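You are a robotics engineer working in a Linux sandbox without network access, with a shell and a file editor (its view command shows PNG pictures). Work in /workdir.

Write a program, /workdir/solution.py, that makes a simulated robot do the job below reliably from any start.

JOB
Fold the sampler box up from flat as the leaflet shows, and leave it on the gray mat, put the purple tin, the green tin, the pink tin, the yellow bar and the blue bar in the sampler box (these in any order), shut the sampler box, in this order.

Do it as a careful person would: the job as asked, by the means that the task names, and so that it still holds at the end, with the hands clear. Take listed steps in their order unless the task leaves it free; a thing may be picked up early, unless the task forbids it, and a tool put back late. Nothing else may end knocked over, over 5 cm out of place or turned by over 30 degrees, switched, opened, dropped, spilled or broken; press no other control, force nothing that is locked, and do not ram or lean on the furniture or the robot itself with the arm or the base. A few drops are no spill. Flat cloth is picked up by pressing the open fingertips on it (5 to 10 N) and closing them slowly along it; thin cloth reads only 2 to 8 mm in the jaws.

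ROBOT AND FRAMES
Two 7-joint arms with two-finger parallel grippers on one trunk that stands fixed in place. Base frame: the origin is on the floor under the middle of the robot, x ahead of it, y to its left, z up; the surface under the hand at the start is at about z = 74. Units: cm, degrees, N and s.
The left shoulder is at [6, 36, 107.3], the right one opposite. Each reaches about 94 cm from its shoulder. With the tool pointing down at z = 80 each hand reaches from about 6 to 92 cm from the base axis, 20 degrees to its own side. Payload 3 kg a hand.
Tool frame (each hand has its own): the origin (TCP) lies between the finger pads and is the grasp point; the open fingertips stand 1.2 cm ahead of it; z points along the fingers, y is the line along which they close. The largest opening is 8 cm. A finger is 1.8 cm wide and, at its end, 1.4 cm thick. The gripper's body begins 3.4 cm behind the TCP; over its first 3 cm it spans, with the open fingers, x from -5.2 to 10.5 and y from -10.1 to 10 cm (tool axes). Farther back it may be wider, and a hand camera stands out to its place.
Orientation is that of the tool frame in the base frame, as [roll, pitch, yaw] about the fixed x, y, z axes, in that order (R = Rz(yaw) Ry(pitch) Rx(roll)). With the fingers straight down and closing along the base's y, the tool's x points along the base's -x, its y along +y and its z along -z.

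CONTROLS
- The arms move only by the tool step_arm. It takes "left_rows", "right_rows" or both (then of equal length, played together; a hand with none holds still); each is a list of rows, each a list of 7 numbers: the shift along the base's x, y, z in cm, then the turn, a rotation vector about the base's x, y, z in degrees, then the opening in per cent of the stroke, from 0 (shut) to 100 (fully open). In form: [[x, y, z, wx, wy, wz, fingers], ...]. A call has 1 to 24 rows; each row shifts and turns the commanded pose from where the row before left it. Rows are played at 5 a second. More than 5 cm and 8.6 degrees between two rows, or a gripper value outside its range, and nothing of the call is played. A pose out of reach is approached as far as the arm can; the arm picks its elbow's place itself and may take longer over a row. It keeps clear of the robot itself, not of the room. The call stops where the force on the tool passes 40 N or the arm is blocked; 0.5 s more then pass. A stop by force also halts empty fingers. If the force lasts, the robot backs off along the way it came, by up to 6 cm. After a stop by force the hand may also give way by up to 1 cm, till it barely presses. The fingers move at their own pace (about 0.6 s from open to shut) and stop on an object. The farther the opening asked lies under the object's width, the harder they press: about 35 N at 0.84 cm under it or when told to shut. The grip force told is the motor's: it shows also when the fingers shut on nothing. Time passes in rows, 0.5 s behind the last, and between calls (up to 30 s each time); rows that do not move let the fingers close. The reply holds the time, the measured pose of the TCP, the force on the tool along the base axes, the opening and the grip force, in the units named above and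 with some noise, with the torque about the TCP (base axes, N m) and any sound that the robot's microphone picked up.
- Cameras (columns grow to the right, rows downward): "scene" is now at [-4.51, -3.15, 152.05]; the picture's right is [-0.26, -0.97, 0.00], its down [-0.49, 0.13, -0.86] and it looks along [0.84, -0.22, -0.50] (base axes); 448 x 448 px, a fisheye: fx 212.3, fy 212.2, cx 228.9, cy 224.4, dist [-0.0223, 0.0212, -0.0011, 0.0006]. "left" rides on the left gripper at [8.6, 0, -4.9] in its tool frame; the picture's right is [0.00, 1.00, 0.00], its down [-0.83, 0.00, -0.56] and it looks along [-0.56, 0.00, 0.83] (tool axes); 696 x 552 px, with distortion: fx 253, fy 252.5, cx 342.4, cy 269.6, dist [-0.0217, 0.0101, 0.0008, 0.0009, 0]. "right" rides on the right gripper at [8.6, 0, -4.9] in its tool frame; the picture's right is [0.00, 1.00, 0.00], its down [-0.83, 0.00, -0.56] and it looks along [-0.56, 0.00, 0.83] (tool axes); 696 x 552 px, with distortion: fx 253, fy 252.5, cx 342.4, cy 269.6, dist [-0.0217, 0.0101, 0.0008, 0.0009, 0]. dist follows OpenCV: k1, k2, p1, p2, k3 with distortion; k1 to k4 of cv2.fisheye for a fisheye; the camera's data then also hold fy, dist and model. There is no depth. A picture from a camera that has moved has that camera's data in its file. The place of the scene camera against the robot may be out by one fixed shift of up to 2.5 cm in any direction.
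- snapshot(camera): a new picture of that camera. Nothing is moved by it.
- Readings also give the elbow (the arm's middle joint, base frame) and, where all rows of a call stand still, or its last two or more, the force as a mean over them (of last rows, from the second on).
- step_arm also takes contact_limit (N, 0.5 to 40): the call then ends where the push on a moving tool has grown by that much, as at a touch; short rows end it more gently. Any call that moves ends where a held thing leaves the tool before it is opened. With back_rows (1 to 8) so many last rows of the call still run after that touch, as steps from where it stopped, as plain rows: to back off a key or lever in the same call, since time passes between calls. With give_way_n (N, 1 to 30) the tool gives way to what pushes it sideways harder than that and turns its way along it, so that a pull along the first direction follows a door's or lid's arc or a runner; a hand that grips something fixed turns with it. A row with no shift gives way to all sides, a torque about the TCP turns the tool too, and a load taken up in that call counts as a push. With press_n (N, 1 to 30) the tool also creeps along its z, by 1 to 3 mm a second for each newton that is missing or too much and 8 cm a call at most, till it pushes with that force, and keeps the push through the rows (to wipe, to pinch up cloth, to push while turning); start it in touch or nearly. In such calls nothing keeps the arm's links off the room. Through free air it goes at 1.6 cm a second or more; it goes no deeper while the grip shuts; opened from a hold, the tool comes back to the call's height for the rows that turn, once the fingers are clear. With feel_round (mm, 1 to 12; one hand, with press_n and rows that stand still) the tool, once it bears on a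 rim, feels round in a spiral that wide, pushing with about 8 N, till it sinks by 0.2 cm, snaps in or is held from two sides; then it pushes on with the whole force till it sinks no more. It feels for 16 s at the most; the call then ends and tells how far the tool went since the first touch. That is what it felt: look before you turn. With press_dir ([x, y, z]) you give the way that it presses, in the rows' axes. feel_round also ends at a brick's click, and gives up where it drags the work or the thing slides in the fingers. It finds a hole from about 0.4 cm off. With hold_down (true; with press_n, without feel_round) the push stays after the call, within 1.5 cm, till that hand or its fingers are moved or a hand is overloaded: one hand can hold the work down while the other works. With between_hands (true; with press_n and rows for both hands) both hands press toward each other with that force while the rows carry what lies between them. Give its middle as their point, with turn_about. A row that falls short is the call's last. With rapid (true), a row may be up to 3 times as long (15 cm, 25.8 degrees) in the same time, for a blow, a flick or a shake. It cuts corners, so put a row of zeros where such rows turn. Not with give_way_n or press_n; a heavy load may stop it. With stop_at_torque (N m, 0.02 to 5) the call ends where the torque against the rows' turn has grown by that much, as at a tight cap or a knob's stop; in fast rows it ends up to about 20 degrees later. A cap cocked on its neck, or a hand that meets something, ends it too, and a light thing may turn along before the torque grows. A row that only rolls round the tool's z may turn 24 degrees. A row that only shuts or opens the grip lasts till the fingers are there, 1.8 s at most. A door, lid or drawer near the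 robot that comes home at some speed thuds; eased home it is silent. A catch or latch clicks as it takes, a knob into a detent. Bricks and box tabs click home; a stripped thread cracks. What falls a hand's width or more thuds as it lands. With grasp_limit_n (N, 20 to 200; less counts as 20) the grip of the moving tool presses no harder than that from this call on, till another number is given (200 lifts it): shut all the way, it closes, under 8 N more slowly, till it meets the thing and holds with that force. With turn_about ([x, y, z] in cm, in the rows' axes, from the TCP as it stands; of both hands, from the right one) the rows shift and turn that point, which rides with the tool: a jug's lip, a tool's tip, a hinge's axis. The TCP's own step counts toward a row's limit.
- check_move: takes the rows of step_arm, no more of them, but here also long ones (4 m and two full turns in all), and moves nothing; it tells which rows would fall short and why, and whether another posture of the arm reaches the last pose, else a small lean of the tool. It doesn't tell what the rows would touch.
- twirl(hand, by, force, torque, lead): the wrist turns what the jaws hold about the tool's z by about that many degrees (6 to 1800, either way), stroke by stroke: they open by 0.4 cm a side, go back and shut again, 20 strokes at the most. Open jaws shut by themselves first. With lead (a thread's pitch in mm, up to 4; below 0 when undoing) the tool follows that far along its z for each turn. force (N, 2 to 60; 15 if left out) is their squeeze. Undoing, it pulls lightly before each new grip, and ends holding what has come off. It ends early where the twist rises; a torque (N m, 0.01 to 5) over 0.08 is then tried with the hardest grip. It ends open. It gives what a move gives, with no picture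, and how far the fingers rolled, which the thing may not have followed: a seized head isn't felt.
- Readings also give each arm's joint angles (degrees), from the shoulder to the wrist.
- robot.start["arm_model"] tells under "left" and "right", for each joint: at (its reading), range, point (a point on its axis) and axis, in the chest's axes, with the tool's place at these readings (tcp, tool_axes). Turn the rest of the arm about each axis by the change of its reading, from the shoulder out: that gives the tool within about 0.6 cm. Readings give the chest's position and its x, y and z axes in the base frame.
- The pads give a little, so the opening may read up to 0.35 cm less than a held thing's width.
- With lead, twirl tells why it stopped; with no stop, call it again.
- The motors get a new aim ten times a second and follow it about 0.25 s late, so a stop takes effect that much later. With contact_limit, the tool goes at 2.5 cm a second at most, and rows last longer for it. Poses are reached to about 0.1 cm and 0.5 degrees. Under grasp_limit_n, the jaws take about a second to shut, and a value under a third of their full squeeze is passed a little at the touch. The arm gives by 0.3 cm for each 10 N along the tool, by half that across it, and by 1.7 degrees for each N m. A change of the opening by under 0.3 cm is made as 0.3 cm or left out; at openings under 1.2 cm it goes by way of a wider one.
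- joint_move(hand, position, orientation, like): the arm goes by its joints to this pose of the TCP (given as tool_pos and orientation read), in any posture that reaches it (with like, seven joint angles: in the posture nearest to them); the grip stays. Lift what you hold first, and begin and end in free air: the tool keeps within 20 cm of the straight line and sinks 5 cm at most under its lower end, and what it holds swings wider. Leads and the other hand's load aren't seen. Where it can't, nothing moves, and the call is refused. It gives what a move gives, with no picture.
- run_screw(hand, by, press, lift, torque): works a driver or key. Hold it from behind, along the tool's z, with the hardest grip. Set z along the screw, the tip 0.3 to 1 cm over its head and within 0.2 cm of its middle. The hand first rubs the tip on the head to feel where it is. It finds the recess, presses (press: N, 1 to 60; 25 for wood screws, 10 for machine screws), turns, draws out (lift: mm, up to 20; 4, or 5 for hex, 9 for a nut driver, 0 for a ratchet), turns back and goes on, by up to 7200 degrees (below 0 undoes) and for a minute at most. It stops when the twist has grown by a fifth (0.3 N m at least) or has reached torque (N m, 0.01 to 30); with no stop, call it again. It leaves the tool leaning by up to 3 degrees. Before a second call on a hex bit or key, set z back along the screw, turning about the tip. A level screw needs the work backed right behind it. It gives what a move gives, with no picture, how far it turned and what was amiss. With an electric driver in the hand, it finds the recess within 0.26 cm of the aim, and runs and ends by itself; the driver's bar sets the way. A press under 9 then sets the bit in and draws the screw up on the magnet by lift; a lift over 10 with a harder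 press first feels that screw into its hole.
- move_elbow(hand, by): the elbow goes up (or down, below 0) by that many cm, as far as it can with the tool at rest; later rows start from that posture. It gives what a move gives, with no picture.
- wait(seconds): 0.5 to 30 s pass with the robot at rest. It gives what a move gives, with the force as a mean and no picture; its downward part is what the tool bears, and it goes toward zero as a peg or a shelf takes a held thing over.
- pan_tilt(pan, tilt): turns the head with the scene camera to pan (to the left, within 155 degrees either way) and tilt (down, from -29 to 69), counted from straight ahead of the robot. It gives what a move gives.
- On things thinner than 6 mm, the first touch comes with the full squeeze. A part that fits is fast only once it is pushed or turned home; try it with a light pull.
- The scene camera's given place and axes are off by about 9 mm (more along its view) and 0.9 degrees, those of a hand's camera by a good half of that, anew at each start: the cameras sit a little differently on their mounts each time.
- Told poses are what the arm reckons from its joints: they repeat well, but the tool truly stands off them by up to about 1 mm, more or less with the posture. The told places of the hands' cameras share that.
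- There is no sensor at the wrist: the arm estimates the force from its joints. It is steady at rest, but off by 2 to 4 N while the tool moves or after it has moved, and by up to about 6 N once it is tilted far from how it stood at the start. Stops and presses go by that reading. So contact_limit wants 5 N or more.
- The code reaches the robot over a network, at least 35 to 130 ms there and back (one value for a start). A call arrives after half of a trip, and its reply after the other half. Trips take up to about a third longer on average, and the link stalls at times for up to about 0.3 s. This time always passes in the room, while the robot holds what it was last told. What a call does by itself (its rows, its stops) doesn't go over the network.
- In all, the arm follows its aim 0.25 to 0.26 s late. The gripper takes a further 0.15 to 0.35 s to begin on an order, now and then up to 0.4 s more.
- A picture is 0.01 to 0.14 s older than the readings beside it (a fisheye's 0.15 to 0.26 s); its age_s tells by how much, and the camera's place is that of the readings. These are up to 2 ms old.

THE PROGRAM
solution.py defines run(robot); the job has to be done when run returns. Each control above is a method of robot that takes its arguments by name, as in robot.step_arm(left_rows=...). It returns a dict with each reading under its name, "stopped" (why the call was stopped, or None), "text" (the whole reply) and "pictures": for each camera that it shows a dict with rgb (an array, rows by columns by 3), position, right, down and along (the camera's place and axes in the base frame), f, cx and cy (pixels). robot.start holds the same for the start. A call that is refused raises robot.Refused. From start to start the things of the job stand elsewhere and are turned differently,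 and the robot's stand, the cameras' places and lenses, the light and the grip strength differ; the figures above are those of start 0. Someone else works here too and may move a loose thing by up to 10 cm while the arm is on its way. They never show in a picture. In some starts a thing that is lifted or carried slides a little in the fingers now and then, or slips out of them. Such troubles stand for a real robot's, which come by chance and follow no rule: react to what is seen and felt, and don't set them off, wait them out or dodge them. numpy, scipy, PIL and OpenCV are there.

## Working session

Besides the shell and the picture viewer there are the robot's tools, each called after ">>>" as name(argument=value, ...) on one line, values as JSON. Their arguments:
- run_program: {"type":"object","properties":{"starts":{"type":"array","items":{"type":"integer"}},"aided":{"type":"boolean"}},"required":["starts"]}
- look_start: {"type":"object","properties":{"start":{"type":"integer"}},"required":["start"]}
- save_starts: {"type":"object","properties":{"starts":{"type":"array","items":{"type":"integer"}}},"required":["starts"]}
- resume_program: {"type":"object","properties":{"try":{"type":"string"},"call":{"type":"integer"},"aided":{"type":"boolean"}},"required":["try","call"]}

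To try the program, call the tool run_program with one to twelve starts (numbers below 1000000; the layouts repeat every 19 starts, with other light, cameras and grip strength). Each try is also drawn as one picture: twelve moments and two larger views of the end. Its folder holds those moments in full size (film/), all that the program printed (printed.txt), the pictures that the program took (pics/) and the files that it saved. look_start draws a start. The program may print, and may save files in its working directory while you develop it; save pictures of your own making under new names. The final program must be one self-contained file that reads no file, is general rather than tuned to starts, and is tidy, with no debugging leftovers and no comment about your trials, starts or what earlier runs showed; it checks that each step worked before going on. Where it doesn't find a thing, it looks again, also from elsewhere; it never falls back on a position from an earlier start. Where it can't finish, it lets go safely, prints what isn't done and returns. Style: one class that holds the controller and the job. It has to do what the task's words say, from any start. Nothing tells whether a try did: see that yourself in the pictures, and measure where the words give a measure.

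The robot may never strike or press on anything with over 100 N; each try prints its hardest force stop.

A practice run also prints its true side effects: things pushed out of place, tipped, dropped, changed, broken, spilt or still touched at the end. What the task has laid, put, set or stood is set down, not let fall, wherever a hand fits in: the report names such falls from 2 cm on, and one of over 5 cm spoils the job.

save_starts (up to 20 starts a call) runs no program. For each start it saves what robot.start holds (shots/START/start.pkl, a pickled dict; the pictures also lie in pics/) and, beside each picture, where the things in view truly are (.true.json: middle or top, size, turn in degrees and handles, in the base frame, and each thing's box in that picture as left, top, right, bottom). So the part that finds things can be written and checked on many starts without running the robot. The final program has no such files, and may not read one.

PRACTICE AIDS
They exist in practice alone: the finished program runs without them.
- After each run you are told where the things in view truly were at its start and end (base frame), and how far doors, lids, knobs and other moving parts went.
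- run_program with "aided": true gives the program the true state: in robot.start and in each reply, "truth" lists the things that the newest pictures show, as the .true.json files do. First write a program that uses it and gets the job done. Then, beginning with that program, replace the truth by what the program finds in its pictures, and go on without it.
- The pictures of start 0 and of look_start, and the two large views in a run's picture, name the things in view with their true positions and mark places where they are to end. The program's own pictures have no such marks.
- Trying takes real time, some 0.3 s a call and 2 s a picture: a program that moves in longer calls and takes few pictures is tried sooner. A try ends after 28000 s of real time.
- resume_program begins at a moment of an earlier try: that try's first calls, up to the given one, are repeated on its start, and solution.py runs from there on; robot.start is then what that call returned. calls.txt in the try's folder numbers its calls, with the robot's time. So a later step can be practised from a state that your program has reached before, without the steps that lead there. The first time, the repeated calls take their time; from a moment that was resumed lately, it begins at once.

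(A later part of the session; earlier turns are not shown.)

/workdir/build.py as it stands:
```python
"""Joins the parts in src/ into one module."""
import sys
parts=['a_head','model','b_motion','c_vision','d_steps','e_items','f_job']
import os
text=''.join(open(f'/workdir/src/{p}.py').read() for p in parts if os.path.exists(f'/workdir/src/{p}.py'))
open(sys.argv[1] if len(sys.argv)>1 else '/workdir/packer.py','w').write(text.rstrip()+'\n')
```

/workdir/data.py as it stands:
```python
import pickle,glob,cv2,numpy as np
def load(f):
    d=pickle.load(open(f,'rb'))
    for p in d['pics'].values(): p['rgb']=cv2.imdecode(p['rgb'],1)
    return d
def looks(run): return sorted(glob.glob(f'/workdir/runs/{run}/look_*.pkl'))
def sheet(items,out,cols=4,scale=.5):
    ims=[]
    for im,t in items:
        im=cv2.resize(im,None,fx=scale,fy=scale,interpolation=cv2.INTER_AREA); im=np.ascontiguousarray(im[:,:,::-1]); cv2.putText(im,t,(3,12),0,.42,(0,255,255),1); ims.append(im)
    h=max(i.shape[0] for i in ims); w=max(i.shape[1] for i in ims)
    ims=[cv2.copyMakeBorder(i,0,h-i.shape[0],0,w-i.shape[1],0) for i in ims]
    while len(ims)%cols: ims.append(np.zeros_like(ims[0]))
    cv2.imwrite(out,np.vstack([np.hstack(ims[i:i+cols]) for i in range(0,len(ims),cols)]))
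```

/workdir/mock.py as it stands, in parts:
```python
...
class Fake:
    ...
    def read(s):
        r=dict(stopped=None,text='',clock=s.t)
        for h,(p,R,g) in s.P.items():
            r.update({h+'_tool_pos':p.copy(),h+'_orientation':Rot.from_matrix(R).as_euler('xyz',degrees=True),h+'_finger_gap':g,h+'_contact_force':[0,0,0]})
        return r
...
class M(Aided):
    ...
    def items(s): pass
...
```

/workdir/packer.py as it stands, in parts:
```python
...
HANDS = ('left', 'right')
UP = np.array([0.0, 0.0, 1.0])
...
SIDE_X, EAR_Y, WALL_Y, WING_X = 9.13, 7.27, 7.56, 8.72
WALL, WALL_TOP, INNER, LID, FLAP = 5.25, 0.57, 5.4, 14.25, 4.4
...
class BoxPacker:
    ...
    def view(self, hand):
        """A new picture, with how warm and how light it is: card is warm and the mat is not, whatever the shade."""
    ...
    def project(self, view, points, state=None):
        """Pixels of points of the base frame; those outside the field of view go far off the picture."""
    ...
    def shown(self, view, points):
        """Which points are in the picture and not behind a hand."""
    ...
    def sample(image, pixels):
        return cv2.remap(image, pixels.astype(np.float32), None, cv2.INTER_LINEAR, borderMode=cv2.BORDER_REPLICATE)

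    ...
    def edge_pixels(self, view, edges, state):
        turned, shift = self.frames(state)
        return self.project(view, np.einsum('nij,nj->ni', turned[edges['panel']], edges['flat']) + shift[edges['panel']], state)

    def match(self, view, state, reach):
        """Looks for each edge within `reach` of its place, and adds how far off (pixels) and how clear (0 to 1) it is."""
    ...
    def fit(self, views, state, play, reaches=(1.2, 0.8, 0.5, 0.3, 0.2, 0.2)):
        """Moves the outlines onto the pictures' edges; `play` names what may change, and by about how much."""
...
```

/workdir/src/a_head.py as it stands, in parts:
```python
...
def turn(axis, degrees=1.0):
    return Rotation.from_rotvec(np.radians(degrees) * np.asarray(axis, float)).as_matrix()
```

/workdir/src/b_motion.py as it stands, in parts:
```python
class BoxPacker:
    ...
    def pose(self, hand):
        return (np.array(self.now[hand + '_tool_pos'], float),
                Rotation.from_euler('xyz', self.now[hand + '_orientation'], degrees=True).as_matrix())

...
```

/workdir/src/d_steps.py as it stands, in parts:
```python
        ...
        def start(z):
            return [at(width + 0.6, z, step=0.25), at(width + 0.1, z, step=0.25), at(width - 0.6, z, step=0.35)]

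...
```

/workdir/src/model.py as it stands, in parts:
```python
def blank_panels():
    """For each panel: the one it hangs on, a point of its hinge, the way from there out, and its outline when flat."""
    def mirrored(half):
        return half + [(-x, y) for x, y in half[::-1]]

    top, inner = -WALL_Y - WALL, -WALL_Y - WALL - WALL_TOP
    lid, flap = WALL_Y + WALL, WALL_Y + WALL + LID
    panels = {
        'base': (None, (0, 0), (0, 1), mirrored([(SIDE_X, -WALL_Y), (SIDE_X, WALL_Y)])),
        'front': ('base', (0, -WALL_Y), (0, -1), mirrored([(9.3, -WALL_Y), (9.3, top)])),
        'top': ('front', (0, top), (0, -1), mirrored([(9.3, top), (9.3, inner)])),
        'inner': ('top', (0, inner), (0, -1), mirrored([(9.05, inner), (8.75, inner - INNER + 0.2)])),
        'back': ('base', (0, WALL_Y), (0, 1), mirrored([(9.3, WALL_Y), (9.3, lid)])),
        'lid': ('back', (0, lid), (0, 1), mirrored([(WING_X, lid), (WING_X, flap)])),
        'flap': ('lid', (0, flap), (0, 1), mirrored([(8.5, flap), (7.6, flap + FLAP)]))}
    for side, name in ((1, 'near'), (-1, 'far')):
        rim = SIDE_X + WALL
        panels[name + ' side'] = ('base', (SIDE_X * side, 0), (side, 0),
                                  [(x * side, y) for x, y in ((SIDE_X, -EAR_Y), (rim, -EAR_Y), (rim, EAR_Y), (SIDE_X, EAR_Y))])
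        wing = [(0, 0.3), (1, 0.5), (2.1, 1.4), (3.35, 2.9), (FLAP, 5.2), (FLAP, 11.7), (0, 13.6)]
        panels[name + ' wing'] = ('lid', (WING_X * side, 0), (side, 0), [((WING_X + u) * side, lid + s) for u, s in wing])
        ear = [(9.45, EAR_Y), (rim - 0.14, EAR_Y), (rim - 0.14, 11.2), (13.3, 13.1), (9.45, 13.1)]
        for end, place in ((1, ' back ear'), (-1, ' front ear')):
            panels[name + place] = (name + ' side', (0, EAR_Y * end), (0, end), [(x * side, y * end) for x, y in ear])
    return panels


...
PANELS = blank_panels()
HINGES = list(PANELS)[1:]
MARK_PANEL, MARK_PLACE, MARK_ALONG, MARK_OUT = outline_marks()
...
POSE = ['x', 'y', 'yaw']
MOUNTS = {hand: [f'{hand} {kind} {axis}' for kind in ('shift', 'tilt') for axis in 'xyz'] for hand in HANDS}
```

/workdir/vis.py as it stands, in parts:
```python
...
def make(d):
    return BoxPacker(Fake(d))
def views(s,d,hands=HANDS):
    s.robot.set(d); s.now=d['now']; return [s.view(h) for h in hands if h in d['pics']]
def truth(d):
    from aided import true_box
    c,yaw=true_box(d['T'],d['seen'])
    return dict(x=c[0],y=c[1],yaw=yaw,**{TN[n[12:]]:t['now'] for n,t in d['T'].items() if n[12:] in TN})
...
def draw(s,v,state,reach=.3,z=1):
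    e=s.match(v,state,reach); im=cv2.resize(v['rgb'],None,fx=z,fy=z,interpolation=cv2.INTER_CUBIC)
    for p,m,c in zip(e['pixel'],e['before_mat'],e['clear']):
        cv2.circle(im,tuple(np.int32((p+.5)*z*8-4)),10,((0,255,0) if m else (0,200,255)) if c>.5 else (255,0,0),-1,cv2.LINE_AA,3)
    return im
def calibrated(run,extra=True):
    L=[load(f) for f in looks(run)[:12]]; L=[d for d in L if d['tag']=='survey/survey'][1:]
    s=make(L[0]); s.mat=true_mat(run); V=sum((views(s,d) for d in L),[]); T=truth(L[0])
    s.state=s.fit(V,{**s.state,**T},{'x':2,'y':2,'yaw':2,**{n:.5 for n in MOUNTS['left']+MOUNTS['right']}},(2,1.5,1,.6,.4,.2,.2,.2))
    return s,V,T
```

View /workdir/pics/t.png

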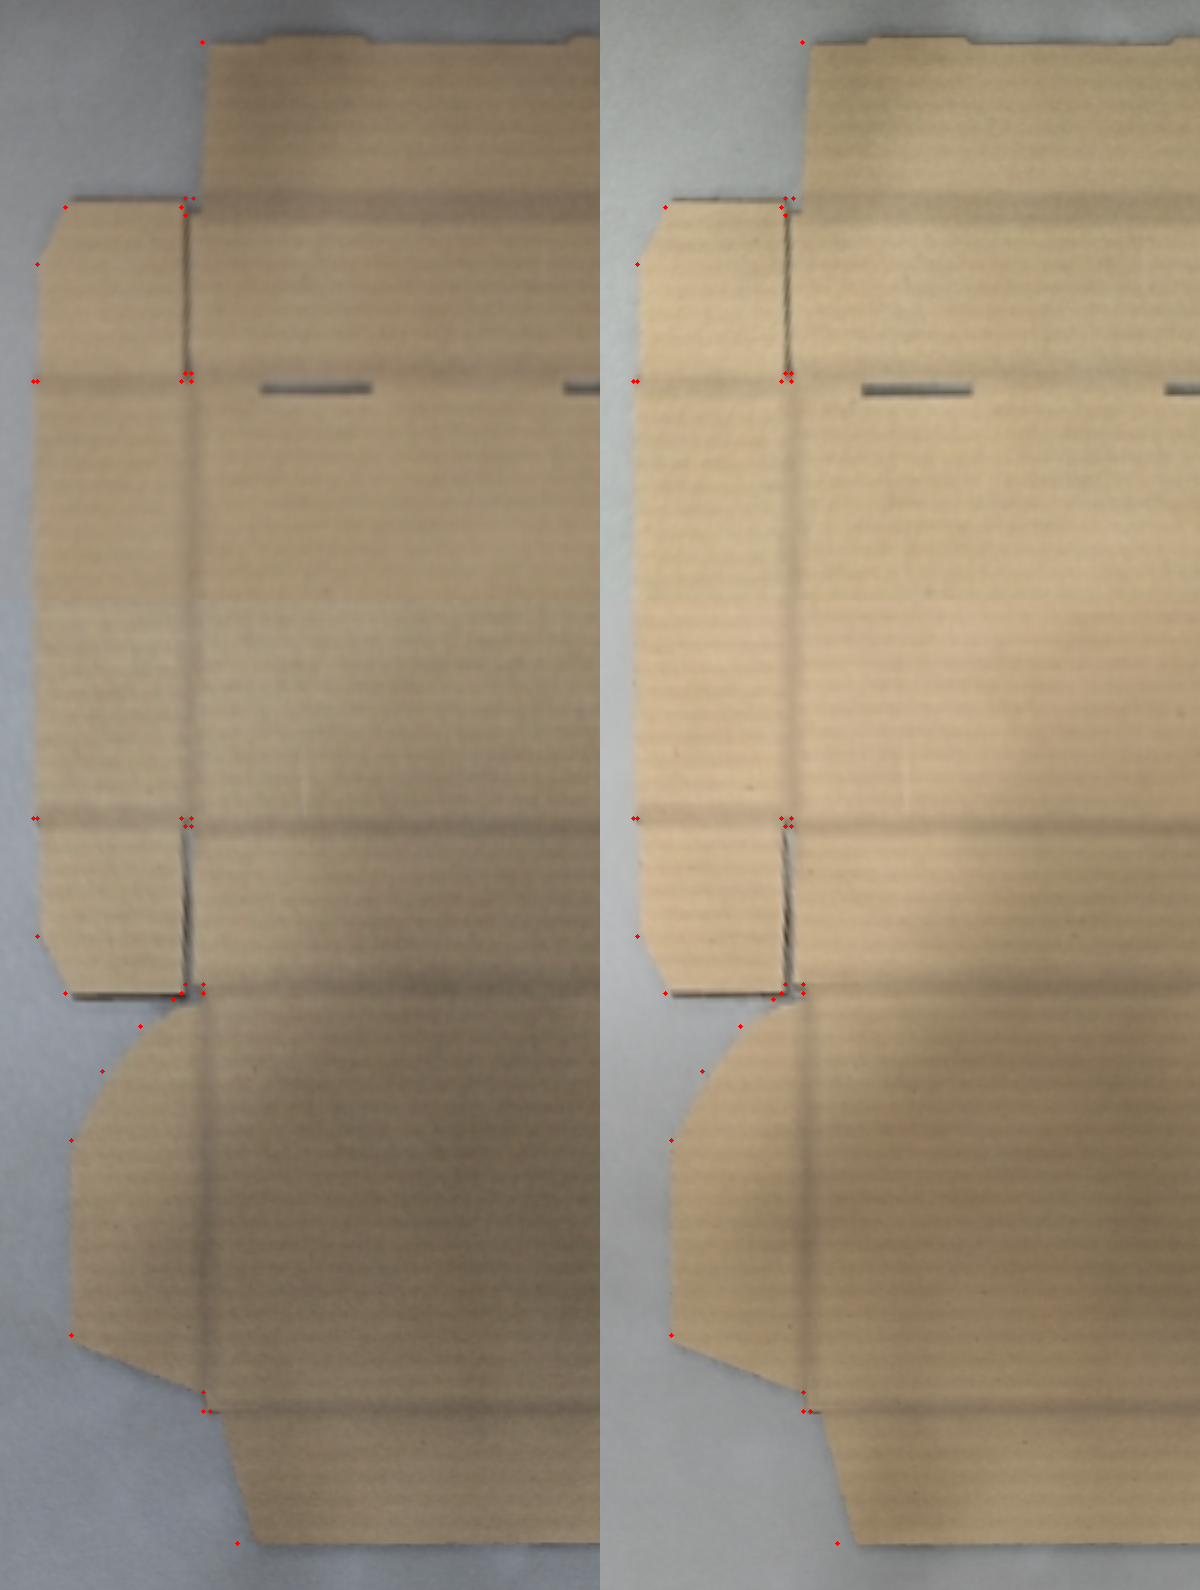

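```bash
cd /workdir && python3 - <<'E'
p='src/model.py'; s=open(p).read()
s=s.replace("mirrored([(9.3, -WALL_Y), (9.3, top)])","mirrored([(9.22, -WALL_Y), (9.22, top)])")
s=s.replace("mirrored([(9.3, top), (9.3, inner)])","mirrored([(8.8, top), (8.8, inner)])")
s=s.replace("mirrored([(9.05, inner), (8.75, inner - INNER + 0.2)])","mirrored([(8.8, inner), (8.53, foot), (6.7, foot), (6.55, tab),\n                                                         (3.25, tab), (3.1, foot)])")
s=s.replace("    lid, flap = WALL_Y","    tab, foot = inner - INNER, inner - INNER + 0.22\n    lid, flap = WALL_Y")
s=s.replace("mirrored([(9.3, WALL_Y), (9.3, lid)])","mirrored([(9.22, WALL_Y), (9.22, lid)])")
s=s.replace("mirrored([(8.5, flap), (7.6, flap + FLAP)])","mirrored([(8.1, flap), (6.93, flap + FLAP)])")
s=s.replace("[(0, 0.3), (1, 0.5), (2.1, 1.4), (3.35, 2.9), (FLAP, 5.2), (FLAP, 11.7), (0, 13.6)]","[(0, 0.65), (0.8, 0.8), (1.8, 1.45), (3.1, 2.9), (FLAP, 5.3), (FLAP, 11.95), (0, 13.65)]")
s=s.replace("[(9.45, EAR_Y), (rim - 0.14, EAR_Y), (rim - 0.14, 11.2), (13.3, 13.1), (9.45, 13.1)]","[(9.4, EAR_Y), (rim - 0.14, EAR_Y), (rim - 0.14, 11.2), (13.1, 13.25), (9.4, 13.25)]")
open(p,'w').write(s)
E
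python3 build.py; cat > dims.py <<'E'
from vis import *
rows=[]
for run in sys.argv[1:]:
    s,V,T=calibrated(run); st=s.state
    print(run,[round(float(st[k]-T[k]),2) for k in POSE],[np.round([st[n] for n in MOUNTS[h]],2) for h in HANDS])
    for v in V:
        e=s.match(v,st,.4); m=e['before_mat']&(e['clear']>.5)
        print('   %d %.2f %.2f'%(m.sum(),e['off'][m].mean(),e['off'][m].std()),end='')
        for i in np.where(m)[0]:
            k=np.argmin(np.linalg.norm(MARK_PLACE[:,:2]-e['flat'][i,:2],axis=1)+(MARK_PANEL!=e['panel'][i])*9)
            px=s.edge_pixels(v,{'panel':e['panel'][i:i+1],'flat':e['flat'][i:i+1]+MARK_OUT[k]*.1},st)[0]; g=(px-e['pixel'][i])@e['way'][i]/.1
            if g>5: rows.append((k,e['off'][i]/g,g,np.sign(e['flat'][i,2])))
    print()
R=np.array(rows); k=R[:,0].astype(int); names=list(PANELS); G={}
for j,r in zip(k,R):
    key=(names[MARK_PANEL[j]].replace('near ','').replace('far ',''),round(abs(float(MARK_OUT[j,0])),2),round(float(MARK_OUT[j,1]),2),'top' if r[3]>0 else 'bot')
    G.setdefault(key,[]).append(r[1])
for key in sorted(G):
    if len(G[key])>5: print(key,len(G[key]),'%.3f sd %.2f'%(np.median(G[key]),np.std(G[key])))
E
python3 dims.py 046_start16 046_start0 046_start11
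```

```text
046_start16 [-0.1, -0.03, -0.12] [array([ 0.44,  0.12, -0.94,  0.19, -0.34,  0.07]), array([-0.32, -0.05,  0.46, -0.23,  0.23, -0.16])]
   174 0.09 0.38   193 0.01 0.52   132 0.03 0.57   156 0.12 0.61
046_start0 [0.09, 0.12, 0.3] [array([-0.08, -0.53,  0.01,  0.08,  0.  , -0.47]), array([-0.34, -0.37,  0.69, -0.31,  0.51, -0.06])]
   194 0.06 0.42   191 0.06 0.55   132 0.10 0.46   156 0.10 0.67
046_start11 [0.09, -0.1, 0.32] [array([ 0.34, -0.05,  0.76, -0.13,  0.76, -0.32]), array([-0.45,  0.47,  0.53, -0.1 ,  0.15, -0.29])]
   195 0.03 0.40   185 0.10 0.51   130 0.18 0.53   151 0.12 0.76
('back ear', 0.0, 1.0, 'bot') 61 -0.058 sd 0.06
('back ear', 0.0, 1.0, 'top') 22 -0.112 sd 0.05
('back ear', 0.87, 0.49, 'top') 24 -0.010 sd 0.03
('back ear', 1.0, 0.0, 'top') 64 -0.066 sd 0.04
('flap', 0.0, 1.0, 'top') 162 0.005 sd 0.02
('flap', 0.97, 0.26, 'bot') 24 0.146 sd 0.01
('flap', 0.97, 0.26, 'top') 73 0.082 sd 0.04
('front ear', 0.0, -1.0, 'bot') 28 0.049 sd 0.02
('front ear', 0.0, -1.0, 'top') 46 0.025 sd 0.03
('front ear', 0.87, -0.49, 'top') 25 0.103 sd 0.04
('front ear', 1.0, -0.0, 'top') 82 -0.008 sd 0.03
('inner', 0.0, -1.0, 'bot') 87 -0.019 sd 0.02
('inner', 0.0, -1.0, 'top') 105 -0.021 sd 0.04
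('inner', 1.0, -0.05, 'bot') 27 0.045 sd 0.02
('inner', 1.0, -0.05, 'top') 145 0.067 sd 0.04
('lid', 1.0, -0.0, 'bot') 6 0.076 sd 0.01
('lid', 1.0, -0.0, 'top') 15 -0.037 sd 0.09
('side', 1.0, 0.0, 'top') 226 -0.022 sd 0.03
('wing', 0.18, -0.98, 'top') 8 -0.037 sd 0.02
('wing', 0.36, 0.93, 'bot') 47 0.004 sd 0.02
('wing', 0.36, 0.93, 'top') 56 0.005 sd 0.02
('wing', 0.54, -0.84, 'top') 12 -0.004 sd 0.01
('wing', 0.74, -0.67, 'bot') 9 0.019 sd 0.06
('wing', 0.74, -0.67, 'top') 39 -0.015 sd 0.04
('wing', 0.88, -0.48, 'bot') 15 -0.044 sd 0.03
('wing', 0.88, -0.48, 'top') 45 -0.037 sd 0.03
('wing', 1.0, 0.0, 'top') 143 0.047 sd 0.03
```

```bash
cd /workdir && python3 - <<'E'
p='src/model.py'; s=open(p).read()
s=s.replace("mirrored([(8.8, top), (8.8, inner)])","mirrored([(8.86, top), (8.86, inner)])").replace("(8.8, inner), (8.53, foot)","(8.86, inner), (8.59, foot)")
s=s.replace("mirrored([(8.1, flap), (6.93, flap + FLAP)])","mirrored([(8.21, flap), (7.04, flap + FLAP)])")
s=s.replace("(3.1, 2.9), (FLAP, 5.3), (FLAP, 11.95)","(3.08, 2.9), (4.43, 5.45), (4.43, 11.95)")
s=s.replace("(rim - 0.14, EAR_Y), (rim - 0.14, 11.2), (13.1, 13.25), (9.4, 13.25)","(rim - 0.17, EAR_Y), (rim - 0.17, 11.35), (13.12, 13.23), (9.4, 13.23)")
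open(p,'w').write(s)
E
python3 build.py; python3 dims.py 046_start16 046_start0 046_start11 | head -6; cat > track.py <<'E'
from vis import *
rng=np.random.default_rng(0)
def run(cal,runs,show=()):
    s,V,T=calibrated(cal); out=[]
    for f in runs:
        d=load(f); T=truth(d); V=views(s,d)
        if 'survey' in d['tag'] or 'item' in d['tag']: continue
        st={**s.state,**T}
        for k in POSE: st[k]+=rng.normal()*(.3 if k!='yaw' else .8)
        up=[n for n in HINGES if abs(st[n])>3]
        for n in up: st[n]+=rng.normal()*3
        t=time.time(); st=s.fit(V,st,{'x':1,'y':1,'yaw':2,**{n:6 for n in up}}); t=time.time()-t
        tip=s.pose(V[0]['hand'])[0]; loc=turn(UP,-T['yaw'])@(tip-[T['x'],T['y'],0]); err=turn(UP,st['yaw'])@loc+[st['x'],st['y'],0]-tip
        E=[s.match(v,st,.25) for v in V]; m=np.concatenate([e['clear'][e['before_mat']] for e in E]); o=np.concatenate([e['clear'][~e['before_mat']] for e in E])
        print(f[-7:-4],d['tag'][:26].ljust(26),''.join(v['hand'][0] for v in V).ljust(2),'%.2f %.2f %.1f | at hand %.2f %.2f | mat %d %.2f other %d %.2f %.1fs|'%(*[st[k]-T[k] for k in POSE],*err[:2],len(m),m.mean(),len(o),o.mean(),t),' '.join(f'{n}:{st[n]-T.get(n,0):.0f}' for n in up if abs(st[n]-T.get(n,0))>3))
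        if int(f[-7:-4]) in show: out+=[(draw(s,v,st),f[-7:-4]) for v in V]
    return out
if __name__=='__main__':
    o=run('046_start16',looks('046_start16')[9:26],(14,23))
    o+=run('046_start16',looks('053_start16'),(9,42))
    sheet(o,'pics/t.png',2,1)
E
python3 track.py
```

```text
046_start16 [-0.09, -0.02, -0.14] [array([ 0.41,  0.13, -0.98,  0.21, -0.3 ,  0.07]), array([-0.27, -0.01,  0.44, -0.17,  0.16, -0.13])]
   173 0.05 0.28   188 -0.09 0.33   130 -0.01 0.45   155 0.09 0.43
046_start0 [0.1, 0.13, 0.28] [array([-0.1 , -0.52, -0.01,  0.09,  0.04, -0.47]), array([-0.3 , -0.33,  0.68, -0.26,  0.44, -0.03])]
   192 0.01 0.31   188 -0.04 0.32   131 0.05 0.38   153 0.04 0.39
046_start11 [0.1, -0.09, 0.3] [array([ 0.33, -0.03,  0.73, -0.11,  0.78, -0.31]), array([-0.4 ,  0.51,  0.51, -0.05,  0.09, -0.28])]
   193 -0.01 0.31   183 -0.03 0.28   128 0.12 0.38   149 0.07 0.46
010 near side/pin              lr -0.09 0.04 -0.0 | at hand -0.09 0.04 | mat 195 0.69 other 40 0.50 0.1s| 
011 near side/lift_edge        l  0.14 0.06 0.3 | at hand 0.12 -0.01 | mat 30 0.66 other 33 0.45 0.0s| 
012 far side/pin               lr -0.13 0.07 -0.4 | at hand -0.04 0.08 | mat 203 0.71 other 160 0.85 0.1s| 
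013 far side/lift_edge         r  -0.02 0.03 -0.0 | at hand -0.03 0.02 | mat 42 0.80 other 51 1.00 0.0s| 
014 far side/overview          lr -0.04 -0.07 -0.2 | at hand 0.00 -0.07 | mat 278 0.77 other 381 0.72 0.1s| 
015 far front ear/fold_ear     lr -0.09 0.05 -0.3 | at hand -0.04 -0.02 | mat 173 0.77 other 291 0.88 0.1s| 
016 far front ear/fold_ear     l  -0.08 0.02 -0.3 | at hand -0.02 -0.06 | mat 89 0.82 other 122 0.93 0.0s| near side:-3
017 far back ear/fold_ear      lr -0.04 0.08 -0.1 | at hand -0.02 0.06 | mat 163 0.75 other 296 0.88 0.1s| 
018 far back ear/fold_ear      r  -0.08 0.02 0.1 | at hand -0.06 0.04 | mat 63 0.86 other 110 0.99 0.0s| far front ear:-4
019 near front ear/fold_ear    lr -0.02 -0.13 -0.1 | at hand -0.00 -0.10 | mat 161 0.83 other 333 0.88 0.1s| 
020 near front ear/fold_ear    l  0.00 -0.14 -0.0 | at hand 0.01 -0.13 | mat 80 0.88 other 146 0.94 0.0s| 
021 near back ear/fold_ear     lr -0.04 -0.08 -0.1 | at hand -0.03 -0.06 | mat 179 0.79 other 329 0.87 0.1s| 
022 near back ear/fold_ear     r  0.00 -0.11 -0.3 | at hand -0.07 -0.03 | mat 63 0.93 other 130 0.95 0.0s| near front ear:4
023 near back ear/overview     lr -0.09 -0.11 -0.2 | at hand -0.05 -0.10 | mat 278 0.77 other 397 0.86 0.1s| 
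024 roll/roll_front            lr -0.11 -0.11 -0.3 | at hand -0.03 -0.08 | mat 189 0.82 other 377 0.88 0.1s| far side:3
025 roll/lift_edge             l  -0.03 -0.05 -0.1 | at hand -0.01 -0.05 | mat 54 0.83 other 137 0.83 0.0s| 
026 roll/roll_front            l  -0.02 -0.04 -0.1 | at hand 0.01 -0.03 | mat 44 0.91 other 203 0.85 0.0s| inner:-3 near back ear:-3 far side:4 far back ear:-5
001 roll/run                   lr 0.08 -0.04 -0.6 | at hand 0.15 0.03 | mat 104 0.65 other 111 0.90 0.1s| far back ear:3
002 roll/overview              lr -0.01 -0.09 -0.1 | at hand 0.02 -0.09 | mat 276 0.58 other 309 0.85 0.1s| top:-4
003 near wing/fold_lid_part    r  -0.07 -0.18 -0.2 | at hand -0.17 -0.14 | mat 87 0.77 other 85 0.93 0.0s| top:3 inner:4 near side:3 near back ear:-7 near front ear:4 far side:3
004 near wing/lift_edge        r  -0.06 -0.21 -0.2 | at hand -0.16 -0.17 | mat 48 0.76 other 29 0.93 0.0s| front:-6 near side:3
005 far wing/fold_lid_part     r  0.15 -0.08 -0.2 | at hand 0.07 -0.13 | mat 76 0.79 other 130 0.93 0.0s| front:-3 top:-9 near front ear:5 far front ear:-4
006 far wing/lift_edge         r  0.05 -0.13 -0.1 | at hand 0.02 -0.14 | mat 56 0.82 other 62 0.97 0.0s| near front ear:3 far side:-6
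007 flap/fold_lid_part         r  -0.03 -0.15 -0.3 | at hand -0.18 -0.14 | mat 102 0.89 other 114 0.98 0.0s| near side:4 near front ear:-6
008 flap/lift_edge             r  0.13 -0.23 -0.7 | at hand -0.26 -0.18 | mat 69 0.90 other 62 0.97 0.0s| far back ear:-4
009 flap/overview              lr -0.05 -0.12 -0.1 | at hand -0.03 -0.12 | mat 264 0.90 other 481 0.80 0.1s| top:-5 near front ear:8
010 back/raise_back            lr -0.13 -0.07 0.1 | at hand -0.14 -0.07 | mat 191 0.86 other 268 0.94 0.1s| near side:4 near front ear:-4 far front ear:-9
011 back/raise_back            r  -0.32 -0.04 -0.0 | at hand -0.33 -0.04 | mat 39 0.00 other 48 0.21 0.0s| inner:5 near wing:8 near front ear:-4 far back ear:3
012 back/<lambda>              lr -0.11 0.06 -0.2 | at hand -0.08 0.06 | mat 179 0.42 other 364 0.64 0.1s| inner:7 near side:4 near wing:-5 near back ear:-5 far wing:-3 far front ear:-4
039 shut/shut_lid              lr -0.08 -0.16 -0.1 | at hand -0.07 -0.16 | mat 156 0.89 other 400 0.87 0.1s| top:-4 near wing:-4 near back ear:4 far front ear:-5
040 shut/shut_lid              l  -0.10 -0.09 0.2 | at hand -0.17 -0.09 | mat 154 0.90 other 232 0.86 0.1s| front:8 inner:-4 back:-4 lid:5 flap:4 near back ear:-4 near front ear:4
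041 shut/shut_lid              l  -0.24 -0.02 -0.4 | at hand -0.21 -0.02 | mat 115 0.78 other 156 0.95 0.0s| near wing:4 near back ear:-3 near front ear:3
042 shut/overview              lr 0.16 -0.07 -0.4 | at hand 0.24 -0.06 | mat 204 0.90 other 310 0.99 0.1s| near front ear:-6 far side:4
```

```bash
cd /workdir && python3 - <<'E'
from data import *
L=looks('053_start16'); it=[]
for i in (12,13,15,16,17,23,25,26,27,33,35,37):
    d=load(L[i]); it.append((d['pics']['left']['rgb'],f"{i} {d['tag']}"))
sheet(it,'pics/t.png',3,.66)
E
```

```text
(no output)
```

View /workdir/pics/t.png

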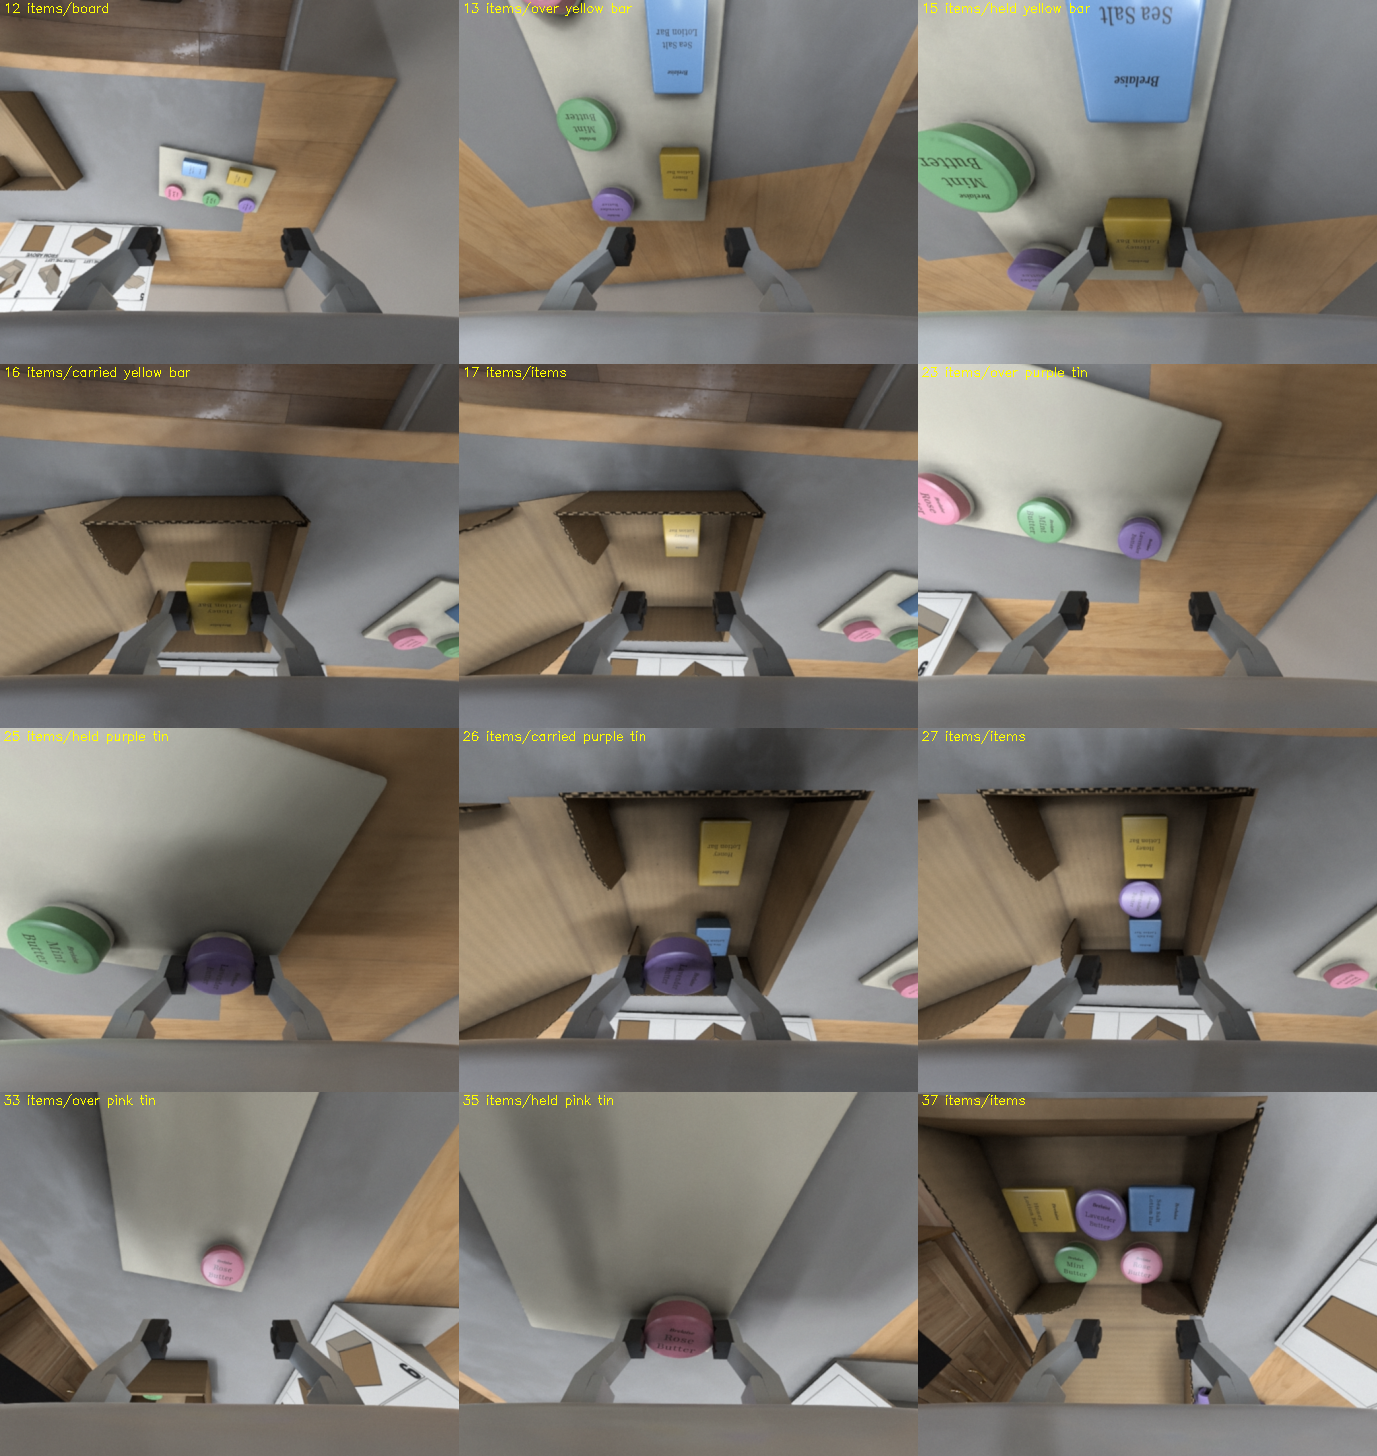

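```bash
cd /workdir && ls shots/3 shots/3/pics; python3 - <<'E'
from vis import *; import json,viz
from collections import defaultdict
G=defaultdict(list)
for n in range(19):
    S=pickle.load(open(f'shots/{n}/start.pkl','rb')); 
    for hand in HANDS:
        f=glob.glob(f'shots/{n}/pics/*{hand}.true.json')[0]; T={t['name']:t for t in json.load(open(f))} if isinstance(json.load(open(f)),list) else json.load(open(f))
        if n==0 and hand=='left': print(type(T),list(T)[:5])
        allT={}
        for g in glob.glob(f'shots/{n}/pics/*.true.json'):
            J=json.load(open(g)); J=J if isinstance(J,list) else J['things']; allT.update({t['name']:t for t in J})
        s=make(dict(now=S,pics={hand:S[hand]})); v=s.view(hand); s.mat=np.array(allT['gray mat'].get('top',allT['gray mat'].get('centre'))[:2])
        rgb=cv2.GaussianBlur(v['rgb'].astype(np.float32),(0,0),1)+4
        X,Y=np.meshgrid(np.arange(-18,18,.5),np.arange(-43,43,.5)); P=np.stack([X+s.mat[0],Y+s.mat[1],X*0+74],-1); ok=s.shown(v,P)
        if ok.sum()<300: continue
        C=s.sample(rgb,s.project(v,P))[ok]; w=(C[:,0]-C[:,2])/C.sum(1); g=np.median(C[w<np.percentile(w,15)+.03],0); g/=g.mean()
        def col(c,r=1.2):
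            X,Y=np.meshgrid(np.linspace(-r,r,7),np.linspace(-r,r,7)); P=np.stack([X+c[0],Y+c[1],X*0+c[2]],-1)
            if not s.shown(v,P).all(): return None
            c=np.median(s.sample(rgb,s.project(v,P)).reshape(-1,3),0)/g; h=cv2.cvtColor((c/255).astype(np.float32)[None,None],cv2.COLOR_RGB2HSV)[0,0]; return h
        for name,t in allT.items():
            c=None
            if ' tin' in name or ' bar' in name: c=col(np.add(t['centre'],[0,0,.9]))
            elif name in('sampler box','guest towel'): c=col(t['centre'],2)
            elif 'board' in name: c=col(np.add(t['centre'],[0,0,.5]),5)
            if c is not None: G[name].append(c)
        for p in ([s.mat[0]+25,s.mat[1]+35,74],[s.mat[0]-21,s.mat[1]+35,74],[s.mat[0],s.mat[1]+58,74]):
            c=col(p,.5)
            if c is not None: G['wood'].append(c)
        G['grey'].append(g)
for k,v in G.items():
    v=np.array(v); print(k,len(v),np.round(v.min(0),2),np.round(np.median(v,0),2),np.round(v.max(0),2))
E
```

```text
shots/3:
pics
start.pkl

shots/3/pics:
000_left.json
000_left.png
000_left.true.json
000_right.json
000_right.png
000_right.true.json
000_scene.json
000_scene.png
000_scene.true.json
<class 'dict'> ['time_s', 'things']Traceback (most recent call last):
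  File "<stdin>", line 12, in <module>
KeyError: 'left'
```

```bash
cd /workdir && cat > colours.py <<'E'
from vis import *; import json,viz
from collections import defaultdict
G=defaultdict(list)
for n in range(19):
    S=pickle.load(open(f'shots/{n}/start.pkl','rb')); allT={}
    for g in glob.glob(f'shots/{n}/pics/*.true.json'): allT.update({t['name']:t for t in json.load(open(g))['things']})
    for hand in HANDS:
        s=make(dict(now=S,pics=S['pictures'])); v=s.view(hand); s.mat=np.array(allT['gray mat'].get('top',allT['gray mat'].get('centre'))[:2])
        rgb=cv2.GaussianBlur(v['rgb'].astype(np.float32),(0,0),1)+4
        X,Y=np.meshgrid(np.arange(-18,18,.5),np.arange(-43,43,.5)); P=np.stack([X+s.mat[0],Y+s.mat[1],X*0+74],-1); ok=s.shown(v,P)
        if ok.sum()<300: continue
        C=s.sample(rgb,s.project(v,P))[ok]; w=(C[:,0]-C[:,2])/C.sum(1); g=np.median(C[w<np.percentile(w,15)+.03],0); g/=g.mean()
        def col(c,r=1.2):
            X,Y=np.meshgrid(np.linspace(-r,r,7),np.linspace(-r,r,7)); P=np.stack([X+c[0],Y+c[1],X*0+c[2]],-1)
            if not s.shown(v,P).all(): return None
            c=np.median(s.sample(rgb,s.project(v,P)).reshape(-1,3),0)/g; h=cv2.cvtColor((c/255).astype(np.float32)[None,None],cv2.COLOR_RGB2HSV)[0,0]; return h
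        for name,t in allT.items():
            c=None
            if ' tin' in name or ' bar' in name: c=col(np.add(t['centre'],[0,0,.9]))
            elif name in('sampler box','guest towel'): c=col(t['centre'],2)
            elif 'board' in name: c=col(np.add(t['centre'],[0,0,.5]),5)
            if c is not None: G[name].append(c)
        for p in ([s.mat[0]+25,s.mat[1]+35,74],[s.mat[0]-21,s.mat[1]+35,74],[s.mat[0],s.mat[1]+58,74]):
            c=col(p,.5)
            if c is not None: G['wood'].append(c)
        G['grey'].append(g)
for k,v in G.items():
    v=np.array(v); print(k,len(v),np.round(v.min(0),2),np.round(np.median(v,0),2),np.round(v.max(0),2))
E
python3 colours.py
```

```text
sampler box 32 [30.5   0.29  0.47] [33.95  0.31  0.64] [36.13  0.36  0.95]
purple tin 29 [2.5538e+02 5.0000e-02 6.6000e-01] [262.3    0.27   0.83] [280.78   0.32   1.02]
green tin 29 [119.7    0.18   0.5 ] [123.8    0.26   0.71] [128.87   0.29   0.87]
pink tin 31 [3.1923e+02 9.0000e-02 5.4000e-01] [3.4062e+02 3.1000e-01 8.6000e-01] [3.4575e+02 3.4000e-01 1.0400e+00]
yellow bar 27 [40.98  0.2   0.71] [46.6   0.57  0.93] [57.41  0.61  1.05]
blue bar 30 [1.9427e+02 1.4000e-01 6.8000e-01] [211.81   0.4    0.88] [218.3    0.44   1.  ]
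cream prep board 16 [4.51e+01 4.00e-02 6.40e-01] [61.48  0.08  0.74] [125.67   0.16   0.91]
wood 75 [2.943e+01 1.000e-02 4.000e-01] [31.93  0.41  0.74] [356.5    0.45   1.  ]
grey 38 [0.92 0.99 0.93] [0.99 1.01 1.  ] [1.06 1.03 1.07]
```

```bash
cd /workdir && python3 - <<'E'
from vis import *; import json
it=[]
for n in range(19):
    S=pickle.load(open(f'shots/{n}/start.pkl','rb')); allT={}
    for g in glob.glob(f'shots/{n}/pics/*.true.json'): allT.update({t['name']:t for t in json.load(open(g))['things']})
    s=make(dict(now=S,pics=S['pictures'])); v=s.view('left'); c=np.mean([t['centre'] for k,t in allT.items() if ' tin' in k or ' bar' in k],0)
    X,Y=np.meshgrid(np.arange(-14,14,.1),np.arange(-14,14,.1)); P=np.stack([c[0]-Y,c[1]-X,X*0+76.5],-1)
    it.append((s.sample(v['rgb'],s.project(v,P)),f'{n} {c[:2].round(0)}'))
sheet(it,'pics/t.png',5,1)
E
```

```text
(no output)
```

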